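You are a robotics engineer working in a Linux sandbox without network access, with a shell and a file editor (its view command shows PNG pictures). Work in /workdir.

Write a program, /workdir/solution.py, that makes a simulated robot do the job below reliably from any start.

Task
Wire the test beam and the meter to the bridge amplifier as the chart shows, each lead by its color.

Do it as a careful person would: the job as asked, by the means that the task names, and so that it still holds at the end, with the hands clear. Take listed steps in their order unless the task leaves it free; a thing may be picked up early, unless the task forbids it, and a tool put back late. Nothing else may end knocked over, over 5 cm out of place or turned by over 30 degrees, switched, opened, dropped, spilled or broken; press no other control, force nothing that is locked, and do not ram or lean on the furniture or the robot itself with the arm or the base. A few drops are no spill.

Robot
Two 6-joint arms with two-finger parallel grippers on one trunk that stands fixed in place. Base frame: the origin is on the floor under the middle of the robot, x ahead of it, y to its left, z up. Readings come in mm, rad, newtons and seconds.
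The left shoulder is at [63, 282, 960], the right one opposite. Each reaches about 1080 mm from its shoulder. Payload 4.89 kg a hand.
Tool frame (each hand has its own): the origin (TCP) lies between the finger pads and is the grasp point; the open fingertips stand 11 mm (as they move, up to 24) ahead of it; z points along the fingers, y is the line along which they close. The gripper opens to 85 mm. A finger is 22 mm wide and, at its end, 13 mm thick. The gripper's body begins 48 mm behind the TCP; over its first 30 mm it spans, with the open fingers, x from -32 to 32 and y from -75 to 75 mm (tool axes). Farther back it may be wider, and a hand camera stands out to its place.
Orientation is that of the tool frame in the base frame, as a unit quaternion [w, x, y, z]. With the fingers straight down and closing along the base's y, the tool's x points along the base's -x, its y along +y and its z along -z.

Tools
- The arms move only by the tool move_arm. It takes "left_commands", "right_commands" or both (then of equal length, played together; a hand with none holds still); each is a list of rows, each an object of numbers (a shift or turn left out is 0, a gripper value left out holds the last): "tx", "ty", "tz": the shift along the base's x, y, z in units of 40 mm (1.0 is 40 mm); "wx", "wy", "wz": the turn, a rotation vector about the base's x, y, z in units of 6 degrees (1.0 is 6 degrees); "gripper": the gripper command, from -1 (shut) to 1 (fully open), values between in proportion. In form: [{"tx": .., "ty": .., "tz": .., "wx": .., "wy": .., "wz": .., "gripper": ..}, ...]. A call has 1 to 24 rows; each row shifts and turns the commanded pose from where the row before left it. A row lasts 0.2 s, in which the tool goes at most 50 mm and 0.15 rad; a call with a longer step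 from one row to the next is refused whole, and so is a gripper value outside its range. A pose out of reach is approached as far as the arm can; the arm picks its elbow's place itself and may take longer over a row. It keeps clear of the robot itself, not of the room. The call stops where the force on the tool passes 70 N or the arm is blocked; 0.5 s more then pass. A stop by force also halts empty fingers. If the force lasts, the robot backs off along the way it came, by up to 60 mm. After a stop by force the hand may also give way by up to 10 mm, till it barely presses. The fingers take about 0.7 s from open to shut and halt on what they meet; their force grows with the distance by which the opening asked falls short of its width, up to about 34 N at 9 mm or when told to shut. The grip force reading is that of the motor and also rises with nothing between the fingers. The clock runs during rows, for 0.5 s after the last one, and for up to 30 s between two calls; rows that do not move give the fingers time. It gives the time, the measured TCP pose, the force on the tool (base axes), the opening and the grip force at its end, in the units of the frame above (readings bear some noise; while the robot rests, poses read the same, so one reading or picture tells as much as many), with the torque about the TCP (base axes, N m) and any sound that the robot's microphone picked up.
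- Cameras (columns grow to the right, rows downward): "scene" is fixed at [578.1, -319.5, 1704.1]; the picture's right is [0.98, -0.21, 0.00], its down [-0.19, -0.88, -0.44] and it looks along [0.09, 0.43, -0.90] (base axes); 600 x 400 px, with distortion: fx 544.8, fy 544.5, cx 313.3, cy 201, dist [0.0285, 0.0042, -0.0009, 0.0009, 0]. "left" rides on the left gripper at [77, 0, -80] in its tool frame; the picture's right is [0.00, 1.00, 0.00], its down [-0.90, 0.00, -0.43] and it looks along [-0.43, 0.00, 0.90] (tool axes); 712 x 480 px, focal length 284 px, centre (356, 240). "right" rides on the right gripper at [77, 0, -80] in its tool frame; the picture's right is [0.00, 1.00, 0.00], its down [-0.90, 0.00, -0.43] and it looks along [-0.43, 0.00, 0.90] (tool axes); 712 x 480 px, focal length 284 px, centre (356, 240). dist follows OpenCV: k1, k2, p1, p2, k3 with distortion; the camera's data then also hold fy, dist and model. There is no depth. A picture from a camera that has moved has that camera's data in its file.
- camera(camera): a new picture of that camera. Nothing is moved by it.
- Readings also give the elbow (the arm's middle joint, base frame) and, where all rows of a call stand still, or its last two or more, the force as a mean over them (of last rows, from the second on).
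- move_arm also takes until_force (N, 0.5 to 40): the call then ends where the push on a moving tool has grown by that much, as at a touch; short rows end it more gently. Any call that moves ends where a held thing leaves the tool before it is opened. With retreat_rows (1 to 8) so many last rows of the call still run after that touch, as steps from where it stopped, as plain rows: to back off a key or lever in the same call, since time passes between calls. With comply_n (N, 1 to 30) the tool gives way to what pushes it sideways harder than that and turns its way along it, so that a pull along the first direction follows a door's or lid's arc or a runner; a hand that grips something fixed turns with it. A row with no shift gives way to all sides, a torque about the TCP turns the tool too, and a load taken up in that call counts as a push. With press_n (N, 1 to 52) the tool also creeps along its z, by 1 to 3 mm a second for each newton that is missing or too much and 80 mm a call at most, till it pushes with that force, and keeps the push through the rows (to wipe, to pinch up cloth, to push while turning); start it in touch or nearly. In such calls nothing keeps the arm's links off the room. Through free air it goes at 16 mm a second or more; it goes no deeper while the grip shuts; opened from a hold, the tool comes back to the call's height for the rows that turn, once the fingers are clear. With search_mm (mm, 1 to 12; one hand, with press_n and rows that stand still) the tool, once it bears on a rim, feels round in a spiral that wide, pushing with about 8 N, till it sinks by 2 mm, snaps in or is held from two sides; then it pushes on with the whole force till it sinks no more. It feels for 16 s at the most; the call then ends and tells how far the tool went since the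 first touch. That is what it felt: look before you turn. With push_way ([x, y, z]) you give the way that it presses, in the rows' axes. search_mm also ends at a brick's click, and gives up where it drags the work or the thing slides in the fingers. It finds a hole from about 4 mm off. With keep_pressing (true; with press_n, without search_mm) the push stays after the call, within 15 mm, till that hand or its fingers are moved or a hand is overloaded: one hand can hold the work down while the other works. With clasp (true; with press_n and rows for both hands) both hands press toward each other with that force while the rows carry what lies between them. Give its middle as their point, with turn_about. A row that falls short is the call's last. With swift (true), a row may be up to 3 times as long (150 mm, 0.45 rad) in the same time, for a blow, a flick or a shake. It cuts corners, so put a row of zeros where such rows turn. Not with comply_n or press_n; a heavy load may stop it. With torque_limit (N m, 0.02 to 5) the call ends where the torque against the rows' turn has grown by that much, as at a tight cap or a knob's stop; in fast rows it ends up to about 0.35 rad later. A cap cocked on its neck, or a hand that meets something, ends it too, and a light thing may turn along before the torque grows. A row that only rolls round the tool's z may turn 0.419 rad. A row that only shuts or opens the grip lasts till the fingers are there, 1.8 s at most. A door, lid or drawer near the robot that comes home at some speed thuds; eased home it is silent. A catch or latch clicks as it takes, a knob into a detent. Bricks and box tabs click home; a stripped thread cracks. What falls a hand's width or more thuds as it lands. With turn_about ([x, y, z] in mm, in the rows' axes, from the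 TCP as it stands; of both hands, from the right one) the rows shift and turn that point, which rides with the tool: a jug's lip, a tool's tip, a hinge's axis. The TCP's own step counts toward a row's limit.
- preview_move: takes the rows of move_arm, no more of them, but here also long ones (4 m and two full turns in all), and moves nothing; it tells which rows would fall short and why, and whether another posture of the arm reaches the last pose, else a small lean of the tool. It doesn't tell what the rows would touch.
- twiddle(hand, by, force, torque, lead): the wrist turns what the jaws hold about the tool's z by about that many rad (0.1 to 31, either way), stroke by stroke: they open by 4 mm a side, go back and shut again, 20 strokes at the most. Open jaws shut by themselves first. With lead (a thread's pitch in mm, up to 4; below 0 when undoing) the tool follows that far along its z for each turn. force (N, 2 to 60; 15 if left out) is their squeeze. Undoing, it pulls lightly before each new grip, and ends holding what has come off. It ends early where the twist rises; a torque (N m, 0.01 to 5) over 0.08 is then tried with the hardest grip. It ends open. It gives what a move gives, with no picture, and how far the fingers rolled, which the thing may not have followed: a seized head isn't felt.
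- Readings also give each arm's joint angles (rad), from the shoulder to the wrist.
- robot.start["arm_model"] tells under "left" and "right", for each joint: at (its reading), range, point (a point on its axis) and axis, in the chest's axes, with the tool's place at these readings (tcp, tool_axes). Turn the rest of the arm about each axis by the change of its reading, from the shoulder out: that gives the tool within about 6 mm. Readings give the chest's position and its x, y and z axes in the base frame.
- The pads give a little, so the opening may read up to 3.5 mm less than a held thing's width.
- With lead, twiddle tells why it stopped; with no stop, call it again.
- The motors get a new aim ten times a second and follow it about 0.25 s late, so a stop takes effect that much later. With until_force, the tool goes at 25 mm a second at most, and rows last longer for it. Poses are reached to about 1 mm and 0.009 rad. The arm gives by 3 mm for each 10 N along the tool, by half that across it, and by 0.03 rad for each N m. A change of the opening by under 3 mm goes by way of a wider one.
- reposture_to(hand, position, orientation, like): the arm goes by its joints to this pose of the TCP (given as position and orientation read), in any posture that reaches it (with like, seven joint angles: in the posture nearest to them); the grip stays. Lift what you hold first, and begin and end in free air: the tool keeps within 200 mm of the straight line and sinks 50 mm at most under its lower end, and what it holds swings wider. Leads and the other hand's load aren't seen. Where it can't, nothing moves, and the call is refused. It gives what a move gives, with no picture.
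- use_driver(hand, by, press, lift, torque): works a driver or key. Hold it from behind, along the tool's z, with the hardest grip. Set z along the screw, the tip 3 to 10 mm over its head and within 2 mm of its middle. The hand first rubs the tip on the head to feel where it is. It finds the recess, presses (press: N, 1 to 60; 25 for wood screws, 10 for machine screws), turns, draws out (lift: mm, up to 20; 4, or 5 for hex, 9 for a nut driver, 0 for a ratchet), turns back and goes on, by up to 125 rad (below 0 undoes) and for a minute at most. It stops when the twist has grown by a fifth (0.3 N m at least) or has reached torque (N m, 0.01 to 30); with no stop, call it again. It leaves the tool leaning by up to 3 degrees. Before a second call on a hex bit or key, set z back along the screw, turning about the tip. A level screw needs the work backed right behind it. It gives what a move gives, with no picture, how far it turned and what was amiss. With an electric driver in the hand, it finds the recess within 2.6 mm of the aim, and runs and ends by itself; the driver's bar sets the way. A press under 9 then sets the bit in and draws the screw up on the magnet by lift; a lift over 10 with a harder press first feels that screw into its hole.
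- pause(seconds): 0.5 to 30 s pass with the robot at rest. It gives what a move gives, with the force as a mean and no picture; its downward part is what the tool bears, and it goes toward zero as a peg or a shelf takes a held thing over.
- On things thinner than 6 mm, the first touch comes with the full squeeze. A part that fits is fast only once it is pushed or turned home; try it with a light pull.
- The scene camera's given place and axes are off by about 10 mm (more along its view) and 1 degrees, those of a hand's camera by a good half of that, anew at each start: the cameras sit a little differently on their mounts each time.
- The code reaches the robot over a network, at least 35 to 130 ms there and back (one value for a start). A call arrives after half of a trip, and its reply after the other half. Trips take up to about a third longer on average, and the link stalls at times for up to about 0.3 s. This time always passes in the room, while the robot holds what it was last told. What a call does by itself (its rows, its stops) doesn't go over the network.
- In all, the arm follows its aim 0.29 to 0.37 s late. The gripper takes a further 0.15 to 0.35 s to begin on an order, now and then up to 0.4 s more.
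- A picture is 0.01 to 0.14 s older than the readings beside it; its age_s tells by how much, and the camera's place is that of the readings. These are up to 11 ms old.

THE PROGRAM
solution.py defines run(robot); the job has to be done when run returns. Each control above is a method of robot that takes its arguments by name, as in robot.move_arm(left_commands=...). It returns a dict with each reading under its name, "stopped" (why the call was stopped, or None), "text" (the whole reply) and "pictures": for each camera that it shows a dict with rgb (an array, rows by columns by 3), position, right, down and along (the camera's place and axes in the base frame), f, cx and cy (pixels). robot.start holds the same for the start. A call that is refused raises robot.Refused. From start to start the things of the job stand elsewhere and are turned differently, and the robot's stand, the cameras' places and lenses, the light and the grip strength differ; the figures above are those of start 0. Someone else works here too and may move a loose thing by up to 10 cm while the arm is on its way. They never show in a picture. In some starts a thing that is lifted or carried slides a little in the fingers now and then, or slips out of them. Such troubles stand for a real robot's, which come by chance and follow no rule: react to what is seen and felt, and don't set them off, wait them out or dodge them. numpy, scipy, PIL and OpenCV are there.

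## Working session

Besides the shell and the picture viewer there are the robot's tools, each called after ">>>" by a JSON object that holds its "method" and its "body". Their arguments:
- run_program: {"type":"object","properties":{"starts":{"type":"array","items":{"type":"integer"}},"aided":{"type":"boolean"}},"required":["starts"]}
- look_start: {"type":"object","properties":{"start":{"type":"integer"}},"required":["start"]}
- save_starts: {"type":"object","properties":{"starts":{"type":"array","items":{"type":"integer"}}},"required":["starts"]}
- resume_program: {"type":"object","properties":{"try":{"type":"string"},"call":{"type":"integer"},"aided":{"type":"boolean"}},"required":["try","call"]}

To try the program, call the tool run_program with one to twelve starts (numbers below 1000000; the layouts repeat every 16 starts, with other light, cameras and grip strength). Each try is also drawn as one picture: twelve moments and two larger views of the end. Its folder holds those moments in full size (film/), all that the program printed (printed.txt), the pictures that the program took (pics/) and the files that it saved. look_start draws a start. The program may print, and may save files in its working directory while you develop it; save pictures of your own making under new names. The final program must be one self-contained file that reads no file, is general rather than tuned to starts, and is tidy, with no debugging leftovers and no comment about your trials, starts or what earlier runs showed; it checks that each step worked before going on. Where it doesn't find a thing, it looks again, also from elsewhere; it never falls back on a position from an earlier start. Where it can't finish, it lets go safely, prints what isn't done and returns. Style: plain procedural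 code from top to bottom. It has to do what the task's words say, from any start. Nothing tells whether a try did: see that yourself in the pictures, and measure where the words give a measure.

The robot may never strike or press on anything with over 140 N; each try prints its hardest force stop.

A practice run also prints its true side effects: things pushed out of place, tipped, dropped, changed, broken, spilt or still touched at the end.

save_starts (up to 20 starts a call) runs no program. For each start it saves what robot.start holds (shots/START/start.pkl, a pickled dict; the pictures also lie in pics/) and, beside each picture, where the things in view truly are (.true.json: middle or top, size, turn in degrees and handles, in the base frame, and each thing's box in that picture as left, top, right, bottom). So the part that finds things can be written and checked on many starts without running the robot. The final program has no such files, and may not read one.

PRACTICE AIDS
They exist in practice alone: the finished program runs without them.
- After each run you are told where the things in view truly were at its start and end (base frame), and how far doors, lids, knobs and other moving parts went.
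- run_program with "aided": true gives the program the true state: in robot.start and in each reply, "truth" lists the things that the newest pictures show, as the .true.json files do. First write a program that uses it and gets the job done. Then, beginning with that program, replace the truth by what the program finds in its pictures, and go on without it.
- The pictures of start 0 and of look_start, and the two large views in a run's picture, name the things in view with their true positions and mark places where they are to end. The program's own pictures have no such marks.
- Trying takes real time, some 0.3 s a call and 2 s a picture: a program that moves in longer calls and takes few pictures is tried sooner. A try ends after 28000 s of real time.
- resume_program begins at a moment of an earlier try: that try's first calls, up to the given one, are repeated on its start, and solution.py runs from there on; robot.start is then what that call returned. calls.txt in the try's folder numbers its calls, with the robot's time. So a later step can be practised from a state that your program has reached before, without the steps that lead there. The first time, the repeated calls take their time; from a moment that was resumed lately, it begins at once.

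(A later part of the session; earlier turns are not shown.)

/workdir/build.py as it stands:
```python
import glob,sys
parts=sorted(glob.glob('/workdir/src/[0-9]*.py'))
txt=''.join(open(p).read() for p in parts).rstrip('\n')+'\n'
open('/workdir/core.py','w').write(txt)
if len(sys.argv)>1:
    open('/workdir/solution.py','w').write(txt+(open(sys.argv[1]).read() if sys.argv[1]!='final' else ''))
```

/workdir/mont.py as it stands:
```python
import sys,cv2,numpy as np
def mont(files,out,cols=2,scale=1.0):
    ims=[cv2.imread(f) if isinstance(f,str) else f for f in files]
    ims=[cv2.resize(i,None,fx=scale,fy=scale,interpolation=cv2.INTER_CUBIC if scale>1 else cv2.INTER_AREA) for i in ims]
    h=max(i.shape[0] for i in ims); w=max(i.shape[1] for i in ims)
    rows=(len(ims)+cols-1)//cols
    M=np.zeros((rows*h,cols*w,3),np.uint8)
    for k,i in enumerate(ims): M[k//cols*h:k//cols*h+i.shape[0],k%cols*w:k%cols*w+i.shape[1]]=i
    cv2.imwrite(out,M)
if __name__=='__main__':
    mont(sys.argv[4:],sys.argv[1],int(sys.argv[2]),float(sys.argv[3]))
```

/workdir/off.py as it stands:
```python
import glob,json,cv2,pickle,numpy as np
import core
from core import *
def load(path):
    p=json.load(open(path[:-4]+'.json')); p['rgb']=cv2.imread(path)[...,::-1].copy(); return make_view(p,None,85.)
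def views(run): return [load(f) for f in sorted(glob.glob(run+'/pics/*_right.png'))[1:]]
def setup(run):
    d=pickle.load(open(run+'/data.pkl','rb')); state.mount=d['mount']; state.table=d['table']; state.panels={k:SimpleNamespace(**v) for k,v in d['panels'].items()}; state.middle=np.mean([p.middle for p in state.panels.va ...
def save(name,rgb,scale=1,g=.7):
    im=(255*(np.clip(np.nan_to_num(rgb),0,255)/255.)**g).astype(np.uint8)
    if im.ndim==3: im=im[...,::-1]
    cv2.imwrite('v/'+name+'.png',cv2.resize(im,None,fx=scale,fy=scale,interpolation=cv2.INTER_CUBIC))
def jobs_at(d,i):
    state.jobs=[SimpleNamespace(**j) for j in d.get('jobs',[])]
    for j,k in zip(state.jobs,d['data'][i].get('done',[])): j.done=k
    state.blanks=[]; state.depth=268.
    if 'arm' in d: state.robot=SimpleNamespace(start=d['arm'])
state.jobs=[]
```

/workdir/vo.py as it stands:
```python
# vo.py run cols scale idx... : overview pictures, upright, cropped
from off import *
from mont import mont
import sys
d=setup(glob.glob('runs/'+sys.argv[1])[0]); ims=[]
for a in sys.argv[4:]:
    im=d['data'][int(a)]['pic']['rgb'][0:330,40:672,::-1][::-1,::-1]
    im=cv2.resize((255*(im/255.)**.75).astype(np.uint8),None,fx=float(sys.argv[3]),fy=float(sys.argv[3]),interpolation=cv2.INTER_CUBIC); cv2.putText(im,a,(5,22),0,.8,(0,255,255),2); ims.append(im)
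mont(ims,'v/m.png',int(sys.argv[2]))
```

```bash
cd /workdir && for s in 32 34 37 38 41; do echo "=== $s"; grep -v "touch\|snap\|home\|leads\|pairs\|seen\|pinched" runs/012_start$s/log.txt | cut -c1-170 | head -60; done
```

```text
=== 32
c41 t50 v12 wiring {'red': [('beam', 1), ('amplifier', 0)], 'black': [('beam', 0), ('amplifier', 1)], 'green': [('beam', 3), ('amplifier', 2)], 'blue': [('beam', 2), ('am
c44 t52 v13 lead green (([782.3 -2.32] 102.9 0.92) ([851.8 13.9] 102.7 0.92))
c47 t61 v14 grasp [782.3 -1.63 746.0] 103.5 0.92 (15 103.5) mess 0.00
c68 t90 v15 outcome green beam seated
c72 t94 v16 lead green (([841.2 17.5] 27.2 0.92))
c75 t103 v17 grasp [840.9 18.2 746.0] 26.6 0.93 (15 26.6) mess 4.00
c95 t131 v18 outcome green amplifier seated
c102 t142 v20 lead red (([534.2 -33.2] 116.7 0.93) ([598.2 -1.12] 116.1 0.92))
c105 t146 v21 grasp [598.5 -0.47 746.0] 116.9 0.58 (15 116.9) mess 164.0
c108 t148 v22 pinch 25.0 ([663.6 -122.7 741.5] 90.2 2 115.0) 0 28
c108 t148 v22 tug to [586.0 -54.9 746.0]
c115 t160 v22 gap 0.70
c122 t168 v23 grasp [598.3 0.07 746.0] 117.5 0.57 (15 117.5) mess 144.0
c146 t199 v24 miss 18.4 [0.70 -22.2 1.40]
c157 t214 v24 miss 18.1 [-2.30 -20.8 1.30]
c168 t227 v24 miss 17.8 [0.00 -0.40 -0.20]
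c173 t234 v24 outcome red amplifier put down
c177 t238 v25 lead red (([535.3 -27.7] 145.1 0.93) ([667.5 63.4] 105.6 0.90))
c180 t245 v26 pinch 52.0 ([710.6 -41.6 741.5] 109.3 2 90.0) 18 31
c180 t245 v26 tug to [631.5 -23.7 746.0]
c195 t263 v27 grasp [667.5 64.1 746.0] 106.2 0.92 (15 106.2) mess 60.0
c198 t266 v28 pinch 28.0 ([710.3 -42.6 741.5] 108.3 2 90.0) 17 31
c198 t266 v28 tug to [631.2 -23.7 746.0]
c204 t276 v28 gap 0.80
c211 t284 v29 grasp [667.4 65.4 746.0] 107.3 0.92 (15 107.3) mess 48.0
c232 t312 v30 outcome red amplifier seated
c236 t316 v31 lead red (([534.9 -28.9] 145.1 0.91))
c239 t323 v32 grasp [534.5 -28.6 746.0] 145.1 0.92 (15 145.1) mess 0.00
c259 t353 v33 outcome red beam seated
c266 t363 v35 lead blue (([736.6 -17.0] 86.8 0.89) ([667.8 -7.15] 91.3 0.78))
c269 t367 v36 pinch 4.00 ([734.9 -51.6 743.2] 84.9 2 10.0) 0 24
c269 t367 v36 tug to [737.3 -84.1 746.0]
c279 t385 v36 tugged True [-0.18 -0.05] 2.00 None
c290 t401 v38 lead blue (([736.8 -81.3] 92.1 0.92) ([667.9 -8.33] 89.5 0.75))
c293 t405 v39 tug to None
c296 t408 v40 outcome blue beam not found
c302 t417 v42 lead blue (([736.6 -81.6] 92.7 0.91) ([667.8 -8.49] 88.9 0.42))
c305 t421 v43 tug to None
c308 t424 v44 outcome blue beam not found
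c329 t456 v51 lead blue (([737.5 -81.7] 92.7 0.91))
c332 t459 v52 grasp [737.3 -81.3 746.0] 92.7 0.92 (15 92.7) mess 0.00
c353 t489 v53 outcome blue amplifier seated
c375 t522 v60 lead blue ()
c396 t553 v67 lead blue ()
c399 t557 v68 lead black (([437.0 24.9] 57.3 0.94) ([376.6 62.8] 57.6 0.88))
c402 t563 v69 grasp [436.2 25.6 746.0] 58.2 0.93 (15 58.2) mess 0.00
c424 t595 v70 outcome black amplifier seated
c428 t599 v71 lead black (([459.2 35.4] 150.7 0.92))
c431 t605 v72 grasp [458.0 36.4 746.0] 150.1 0.91 (15 150.1) mess 0.00
c452 t635 v73 outcome black beam seated
c456 t639 v74 lead yellow (([889.8 6.26] 96.5 0.98))
c459 t644 v75 grasp [890.0 7.07 746.0] 95.9 0.95 (15 95.9) mess 0.00
c481 t673 v76 outcome yellow amplifier seated
c503 t703 v83 lead blue ()
=== 34
c41 t51 v12 wiring {'red': [('beam', 1), ('amplifier', 0)], 'black': [('beam', 0), ('amplifier', 1)], 'green': [('beam', 3), ('amplifier', 2)], 'blue': [('beam', 2), ('am
c44 t53 v13 lead red (([420.2 -105.6] 88.5 0.90) ([491.6 -107.6] 88.5 0.89))
c47 t62 v14 grasp [491.6 -107.6 746.8] 88.0 0.93 (15 88.0) mess 0.00
c68 t92 v15 outcome red amplifier seated
c72 t96 v16 lead red (([423.2 -100.6] 134.2 0.89))
c75 t105 v17 grasp [422.6 -100.1 746.8] 134.5 0.92 (15 134.5) mess 0.00
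c95 t134 v18 outcome red beam seated
c99 t138 v19 lead blue (([614.9 -82.6] 91.1 0.93) ([543.3 -84.5] 91.7 0.89))
c102 t146 v20 pinch 15.0 ([538.9 -173.5 742.3] 82.7 2 65.0) 10 24
c102 t146 v20 tug to [567.2 -185.2 746.8]
c111 t164 v20 tugged True [0.03 -0.01] 1.00 None
c119 t174 v21 lead blue (([555.0 -185.5] 98.8 0.92) ([613.5 -120.4] 97.3 0.92))
c122 t182 v22 grasp [613.6 -120.1 746.8] 97.3 0.93 (15 97.3) mess 0.00
c143 t212 v23 outcome blue amplifier seated
c147 t216 v24 lead blue (([548.4 -175.1] 157.9 0.92))
c150 t223 v25 grasp [548.3 -175.3 746.8] 157.9 0.92 (15 157.9) mess 24.0
c171 t255 v26 outcome blue beam seated
c175 t259 v27 lead black (([355.7 -116.6] 63.9 0.94) ([291.1 -86.3] 64.8 0.88))
c178 t266 v28 grasp [354.9 -116.4 746.8] 64.5 0.94 (15 64.5) mess 0.00
c199 t297 v29 outcome black amplifier seated
c203 t301 v30 lead black (([352.4 -91.8] 163.5 0.93))
c206 t308 v31 grasp [351.5 -91.2 746.8] 162.9 0.92 (15 162.9) mess 0.00
c227 t340 v32 outcome black beam seated
c231 t344 v33 lead green (([749.1 -66.0] 103.1 0.92) ([679.5 -83.8] 105.2 0.72))
c234 t350 v34 pinch 4.00 ([689.7 -118.0 743.9] 108.0 2 10.0) 0 25
c234 t350 v34 tug to [680.0 -184.9 746.8]
c244 t369 v34 tugged True [0.14 0.36] 2.30 None
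c252 t379 v35 lead green (([748.8 -68.8] 101.7 0.91) ([670.7 -183.4] 125.7 0.91))
c255 t384 v36 grasp [670.7 -183.7 746.8] 126.3 0.92 (15 126.3) mess 0.00
c276 t415 v37 outcome green beam seated
c280 t419 v38 lead green (([733.9 -69.2] 31.7 0.91))
c283 t424 v39 grasp [734.2 -69.3 746.8] 31.1 0.93 None mess None
c286 t427 v40 pinch 26.0 ([616.2 -151.9 742.3] 26.5 2 120.0) 0 31
c286 t427 v40 tug to None
c289 t430 v41 grasp [734.0 -69.3 746.8] 31.1 0.92 None mess None
c289 t430 v41 outcome green amplifier hemmed in
c292 t434 v42 lead green (([733.7 -69.7] 31.1 0.90))
c295 t439 v43 grasp [734.3 -69.2 746.8] 31.1 0.92 None mess None
c298 t442 v44 pinch 26.0 ([616.2 -152.3 742.3] 26.5 2 120.0) 0 31
c298 t442 v44 tug to None
c301 t445 v45 grasp [734.5 -69.1 746.8] 31.1 0.92 None mess None
c301 t445 v45 outcome green amplifier hemmed in
c304 t448 v46 lead green (([733.9 -69.2] 31.1 0.91))
c307 t454 v47 grasp [734.3 -69.2 746.8] 31.1 0.92 None mess None
c310 t456 v48 pinch 26.0 ([616.4 -152.1 742.3] 27.2 2 120.0) 0 31
c310 t456 v48 tug to None
c313 t459 v49 grasp [734.0 -69.1 746.8] 31.1 0.92 None mess None
c313 t459 v49 outcome green amplifier hemmed in
c316 t463 v50 lead green (([733.9 -69.2] 31.7 0.91))
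c319 t469 v51 grasp [734.2 -69.1 746.8] 31.1 0.92 None mess None
c322 t472 v52 pinch 26.0 ([616.1 -152.3 742.3] 26.5 2 120.0) 0 31
c322 t472 v52 tug to None
c325 t474 v53 grasp [734.2 -69.4 746.8] 31.1 0.92 None mess None
c325 t474 v53 outcome green amplifier hemmed in
c328 t478 v54 lead green (([733.7 -69.3] 31.7 0.91))
c331 t483 v55 grasp [734.2 -69.1 746.8] 31.7 0.91 None mess None
c334 t486 v56 pinch 26.0 ([615.9 -152.3 742.3] 25.9 2 120.0) 0 31
c334 t486 v56 tug to None
c337 t489 v57 grasp [734.1 -69.3 746.8] 31.1 0.92 None mess None
c337 t489 v57 outcome green amplifier hemmed in
=== 37
c41 t51 v12 wiring {'red': [('beam', 1), ('amplifier', 0)], 'black': [('beam', 0), ('amplifier', 1)], 'green': [('beam', 3), ('amplifier', 2)], 'blue': [('beam', 2), ('am
c44 t54 v13 lead red (([598.6 -12.4] 75.9 0.93) ([529.2 5.24] 76.4 0.91))
c47 t62 v14 grasp [598.3 -11.9 746.0] 75.9 0.93 (15 75.9) mess 0.00
c69 t95 v15 outcome red amplifier seated
c73 t99 v16 lead red (([531.9 10.8] 127.0 0.91))
c76 t108 v17 grasp [531.4 11.4 746.0] 127.0 0.92 (15 127.0) mess 0.00
c97 t139 v18 outcome red beam seated
c101 t143 v19 lead blue (([716.6 43.3] 98.7 0.94) ([646.1 31.5] 98.7 0.90))
c104 t151 v20 pinch 16.0 ([654.1 -62.1 741.5] 92.5 2 70.0) 11 25
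c104 t151 v20 tug to [669.9 -86.0 746.0]
c114 t171 v20 tugged True [-0.20 0.24] 2.00 None
c122 t181 v21 lead blue (([659.1 -87.8] 99.3 0.93) ([713.1 -31.0] 96.6 0.93))
c125 t188 v22 grasp [713.2 -31.0 746.0] 96.0 0.94 (15 96.0) mess 0.00
c146 t219 v23 outcome blue amplifier seated
c150 t224 v24 lead blue (([653.3 -77.7] 157.2 0.92))
c153 t231 v25 grasp [653.3 -77.2 746.0] 156.6 0.92 (15 156.6) mess 4.00
c174 t263 v26 outcome blue beam seated
c178 t267 v27 lead black (([452.5 -15.2] 67.6 0.94) ([386.7 12.3] 66.4 0.88))
c181 t274 v28 grasp [451.6 -14.5 746.0] 67.6 0.94 (15 67.6) mess 0.00
c202 t307 v29 outcome black amplifier seated
c206 t311 v30 lead black (([451.4 6.04] 163.6 0.93))
c209 t318 v31 grasp [450.2 6.70 746.0] 163.6 0.91 (15 163.6) mess 0.00
c230 t351 v32 outcome black beam seated
c234 t355 v33 lead green (([835.6 29.8] 108.0 0.92) ([768.0 7.04] 108.6 0.87))
c237 t360 v34 pinch 4.00 ([780.3 -24.9 743.1] 111.6 2 10.0) 0 26
c237 t360 v34 tug to [768.2 -86.0 746.0]
c245 t377 v34 tugged True [-0.11 0.03] 2.20 None
c253 t387 v35 lead green (([835.3 28.1] 103.6 0.93) ([752.1 -73.6] 128.8 0.92))
c256 t392 v36 grasp [752.4 -73.2 746.0] 128.8 0.92 (15 128.8) mess 0.00
c277 t423 v37 outcome green beam seated
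c281 t428 v38 lead green (([823.6 30.3] 35.4 0.94))
c284 t433 v39 grasp [824.2 31.3 746.0] 35.4 0.93 None mess None
c287 t436 v40 pinch 24.0 ([719.2 -52.8 741.5] 34.5 2 110.0) 0 31
c287 t436 v40 tug to None
c290 t439 v41 grasp [824.1 31.2 746.0] 35.4 0.93 None mess None
c290 t439 v41 outcome green amplifier hemmed in
c293 t442 v42 lead green (([823.6 30.3] 35.4 0.92))
c296 t448 v43 grasp [823.9 31.1 746.0] 35.4 0.93 None mess None
c299 t451 v44 pinch 24.0 ([718.9 -53.2 741.5] 33.8 2 110.0) 0 31
c299 t451 v44 tug to None
c302 t454 v45 grasp [824.4 31.2 746.0] 35.4 0.92 None mess None
c302 t454 v45 outcome green amplifier hemmed in
c305 t458 v46 lead green (([823.9 30.2] 35.4 0.93))
c308 t463 v47 grasp [823.8 30.9 746.0] 36.0 0.91 None mess None
c311 t466 v48 pinch 24.0 ([718.9 -52.9 741.5] 34.7 2 110.0) 0 31
c311 t466 v48 tug to None
c314 t469 v49 grasp [823.9 31.1 746.0] 35.4 0.93 None mess None
c314 t469 v49 outcome green amplifier hemmed in
c317 t473 v50 lead green (([823.4 30.1] 35.4 0.91))
c320 t478 v51 grasp [824.0 30.8 746.0] 35.4 0.92 None mess None
c323 t481 v52 pinch 24.0 ([719.4 -53.0 741.5] 34.5 2 110.0) 0 31
c323 t481 v52 tug to None
c326 t484 v53 grasp [824.1 31.2 746.0] 35.4 0.92 None mess None
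c326 t484 v53 outcome green amplifier hemmed in
c329 t487 v54 lead green (([823.5 30.5] 36.0 0.93))
c332 t493 v55 grasp [824.1 31.1 746.0] 35.4 0.93 None mess None
c335 t496 v56 pinch 24.0 ([719.3 -52.7 741.5] 34.5 2 110.0) 0 31
c335 t496 v56 tug to None
c338 t499 v57 grasp [824.1 30.9 746.0] 35.4 0.93 None mess None
c338 t499 v57 outcome green amplifier hemmed in
=== 38
c41 t50 v12 wiring {'red': [('beam', 1), ('amplifier', 0)], 'black': [('beam', 0), ('amplifier', 1)], 'green': [('beam', 3), ('amplifier', 2)], 'blue': [('beam', 2), ('am
c44 t52 v13 lead red (([522.1 -156.6] 101.8 0.92) ([591.0 -142.4] 102.8 0.92))
c47 t60 v14 grasp [521.7 -156.4 746.7] 101.9 0.93 (15 101.9) mess 164.0
c50 t63 v15 pinch 13.0 ([534.3 -235.1 742.2] 93.3 2 55.0) 0 24
c50 t63 v15 tug to [509.4 -185.0 746.7]
c59 t77 v15 tugged True [0.15 -0.07] 1.70 None
c63 t83 v15 outcome red beam hemmed in
c67 t87 v16 lead red (([589.5 -143.9] 93.7 0.92) ([509.2 -184.4] 87.8 0.91))
c70 t94 v17 grasp [508.9 -184.3 746.7] 87.9 0.92 (15 87.9) mess 0.00
c93 t126 v18 outcome red beam seated
c97 t130 v19 lead red (([581.5 -138.2] 41.6 0.91))
c100 t138 v20 grasp [581.5 -137.6 746.7] 41.6 0.91 (15 41.6) mess 24.0
c122 t169 v21 outcome red amplifier seated
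c126 t173 v22 lead blue (([597.8 -73.4] 103.6 0.92) ([528.0 -90.3] 103.0 0.92))
c129 t180 v23 pinch 13.0 ([540.9 -168.6 742.2] 91.6 2 55.0) 0 26
c129 t180 v23 tug to [563.5 -185.0 746.7]
c138 t198 v23 tugged True [0.12 -0.15] 0.70 None
c146 t207 v24 lead blue (([547.8 -184.7] 99.9 0.93) ([598.5 -105.4] 101.0 0.92))
c149 t214 v25 grasp [598.6 -105.4 746.7] 100.4 0.94 (15 100.4) mess 8.00
c170 t243 v26 outcome blue amplifier seated
c174 t247 v27 lead blue (([542.1 -174.0] 157.8 0.92))
c177 t253 v28 grasp [542.0 -173.7 746.7] 157.8 0.92 (15 157.8) mess 36.0
c199 t285 v29 outcome blue beam seated
c203 t289 v30 lead black (([406.7 -103.2] 75.3 0.94) ([337.8 -84.1] 75.3 0.91))
c206 t295 v31 grasp [406.0 -102.9 746.7] 74.4 0.93 (15 74.4) mess 28.0
c227 t324 v32 outcome black amplifier seated
c231 t328 v33 lead black (([355.9 -82.8] 157.8 0.93))
c234 t335 v34 grasp [355.6 -82.7 746.7] 157.8 0.92 (15 157.8) mess 0.00
c255 t366 v35 outcome black beam seated
c259 t370 v36 lead green (([679.5 -112.9] 122.4 0.94) ([739.6 -74.4] 121.8 0.92))
c262 t375 v37 grasp [679.8 -113.0 746.7] 122.7 0.93 (15 122.7) mess 96.0
c265 t377 v38 pinch 4.00 ([699.4 -141.8 743.8] 126.1 2 10.0) 0 31
c265 t377 v38 tug to [679.6 -185.0 746.7]
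c275 t396 v38 tugged True [-0.07 0.12] 2.40 None
c279 t401 v38 outcome green beam hemmed in
c283 t405 v39 lead green (([669.8 -183.0] 121.2 0.94) ([738.7 -76.9] 106.3 0.93))
c286 t410 v40 grasp [669.7 -183.1 746.7] 121.2 0.92 (15 121.2) mess 0.00
c307 t440 v41 outcome green beam seated
c311 t444 v42 lead green (([724.4 -76.1] 32.2 0.93))
c314 t449 v43 grasp [724.9 -75.6 746.7] 32.2 0.92 None mess None
c317 t452 v44 pinch 23.0 ([620.3 -151.8 742.2] 35.0 2 105.0) 0 31
c317 t452 v44 tug to None
c320 t456 v45 grasp [725.0 -75.8 746.7] 32.2 0.93 None mess None
c320 t456 v45 outcome green amplifier hemmed in
c323 t460 v46 lead green (([724.5 -76.1] 32.8 0.93))
c326 t465 v47 grasp [725.0 -75.8 746.7] 32.2 0.93 None mess None
c329 t467 v48 pinch 23.0 ([620.5 -151.8 742.2] 35.0 2 105.0) 0 31
c329 t467 v48 tug to None
c332 t470 v49 grasp [724.7 -75.7 746.7] 32.2 0.92 None mess None
c332 t470 v49 outcome green amplifier hemmed in
c335 t474 v50 lead green (([724.4 -76.0] 32.8 0.92))
c338 t479 v51 grasp [724.6 -75.8 746.7] 32.8 0.92 None mess None
c341 t481 v52 pinch 23.0 ([620.2 -151.9 742.2] 35.0 2 105.0) 0 31
c341 t481 v52 tug to None
c344 t484 v53 grasp [724.7 -75.8 746.7] 32.2 0.92 None mess None
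c344 t484 v53 outcome green amplifier hemmed in
c347 t488 v54 lead green (([724.4 -75.8] 32.8 0.92))
c350 t492 v55 grasp [724.8 -75.8 746.7] 32.2 0.93 None mess None
c353 t495 v56 pinch 23.0 ([620.3 -151.7 742.2] 35.8 2 105.0) 0 31
c353 t495 v56 tug to None
=== 41
c41 t52 v12 wiring {'red': [('beam', 1), ('amplifier', 0)], 'black': [('beam', 0), ('amplifier', 1)], 'green': [('beam', 3), ('amplifier', 2)], 'blue': [('beam', 2), ('am
c44 t54 v13 lead black (([424.3 38.9] 95.3 0.91) ([494.8 44.7] 93.6 0.88))
c47 t64 v14 grasp [494.2 45.1 746.5] 92.7 0.92 (15 92.7) mess 0.00
c68 t95 v15 outcome black amplifier seated
c72 t100 v16 lead red (([644.1 -23.5] 58.8 0.90) ([582.9 8.49] 54.3 0.81))
c75 t108 v17 grasp [643.7 -23.3 746.5] 58.8 0.93 (15 58.8) mess 72.0
c78 t111 v18 pinch 7.00 ([617.4 -65.7 742.4] 62.4 2 25.0) 0 31
c78 t111 v18 tug to [619.8 -85.1 746.5]
c87 t128 v18 tugged True [-0.03 0.15] 2.80 None
c91 t134 v18 outcome red amplifier hemmed in
c95 t138 v19 lead red (([628.7 -81.0] 73.7 0.90) ([584.5 6.93] 68.7 0.84))
c98 t146 v20 grasp [584.3 7.75 746.5] 67.5 0.89 (15 67.5) mess 88.0
c101 t149 v21 pinch 7.00 ([566.1 -38.7 742.4] 62.8 2 25.0) 0 29
c101 t149 v21 tug to [632.3 1.80 746.5]
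c110 t166 v21 tugged True [-0.15 0.13] 3.00 None
c114 t172 v21 outcome red beam hemmed in
c118 t176 v22 lead red (([630.7 -0.49] 86.3 0.87) ([644.8 -64.8] 110.6 0.85))
c121 t184 v23 grasp [630.3 -0.26 746.5] 85.7 0.93 (15 85.7) mess 0.00
c142 t214 v24 outcome red beam seated
c146 t218 v25 lead red (([642.4 -61.1] 41.8 0.88))
c149 t226 v26 grasp [642.5 -61.0 746.5] 42.3 0.91 (15 42.3) mess 196.0
c152 t229 v27 pinch 4.00 ([615.2 -83.2 743.6] 31.1 2 10.0) 0 31
c152 t229 v27 tug to [630.4 -85.1 746.5]
c161 t246 v27 tugged True [-0.12 -0.15] 2.50 None
c165 t252 v27 outcome red amplifier hemmed in
c169 t256 v28 lead red (([650.5 -90.0] 47.3 0.90))
c172 t263 v29 grasp [650.4 -90.0 746.5] 47.9 0.92 (15 47.9) mess 4.00
c194 t297 v30 outcome red amplifier seated
c198 t301 v31 lead black (([509.7 23.5] 160.9 0.90))
c201 t308 v32 grasp [508.7 24.0 746.5] 161.5 0.94 (15 161.5) mess 0.00
c222 t341 v33 outcome black beam seated
c226 t345 v34 lead blue (([831.5 -60.4] 33.6 0.94) ([670.9 -25.5] 94.2 0.85))
c229 t351 v35 pinch 7.00 ([672.4 -75.6 742.4] 88.2 2 25.0) 0 26
c229 t351 v35 tug to [706.8 -81.6 746.5]
c238 t368 v35 tugged True [-0.11 -0.08] 2.00 None
c246 t378 v36 lead blue (([702.9 -81.7] 94.8 0.94) ([833.4 -62.7] 41.8 0.94))
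c249 t383 v37 grasp [702.8 -81.6 746.5] 94.2 0.95 (15 94.2) mess 0.00
c271 t417 v38 outcome blue beam seated
c275 t421 v39 lead blue (([832.2 -58.7] 23.9 0.93))
c278 t427 v40 grasp [832.4 -58.3 746.5] 23.9 0.93 (15 23.9) mess 92.0
c299 t460 v41 outcome blue amplifier seated
c306 t469 v43 lead green (([889.0 -13.3] 52.4 0.94) ([820.9 32.0] 54.0 0.77))
c309 t474 v44 tug to None
c312 t476 v45 grasp [821.1 30.8 746.5] 58.8 0.67 (15 58.8) mess 236.0
c315 t479 v46 tug to None
c318 t482 v47 grasp [821.1 31.0 746.5] 58.8 0.67 (15 58.8) mess 236.0
c328 !! stop stopped in row 11 (right hand): the force on the tool passed its limit at 84 N (the readings are from after the stop); the commanded pose is now the measured
c329 !! stop None [40.3, 2.0, -10.1] []
c331 !! stop None [30.0, 1.9, -15.4] []
c331 t504 v48 outcome green beam put down
c332 !! stop None [32.4, 2.1, -18.4] []
c333 !! stop stopped in row 4 (right hand): the force on the tool passed its limit at 90 N (the readings are from after the stop); the commanded pose is now the measured 
c334 !! stop None [25.3, 13.2, -24.1] []
c335 t508 v49 lead green (([887.1 -11.0] 33.3 0.94) ([694.9 58.0] 97.7 0.62))
c336 !! stop None [27.5, 7.0, -26.9] []
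c337 !! stop None [27.0, 6.8, -25.8] []
c338 t513 v50 pinch 21.0 ([699.2 -61.0 742.0] 101.6 2 95.0) 0 31
c338 t513 v50 tug to [742.8 -47.6 746.5]
c339 !! stop None [-0.1, 0.0, -1.5] ['heard: pop']
c347 t532 v50 tugged True [-0.00 -0.07] 2.50 None
```

```bash
cd /workdir && python3 build.py && python3 vo.py 012_start34 2 1.25 13 33 35 38
```

```text
(no output)
```

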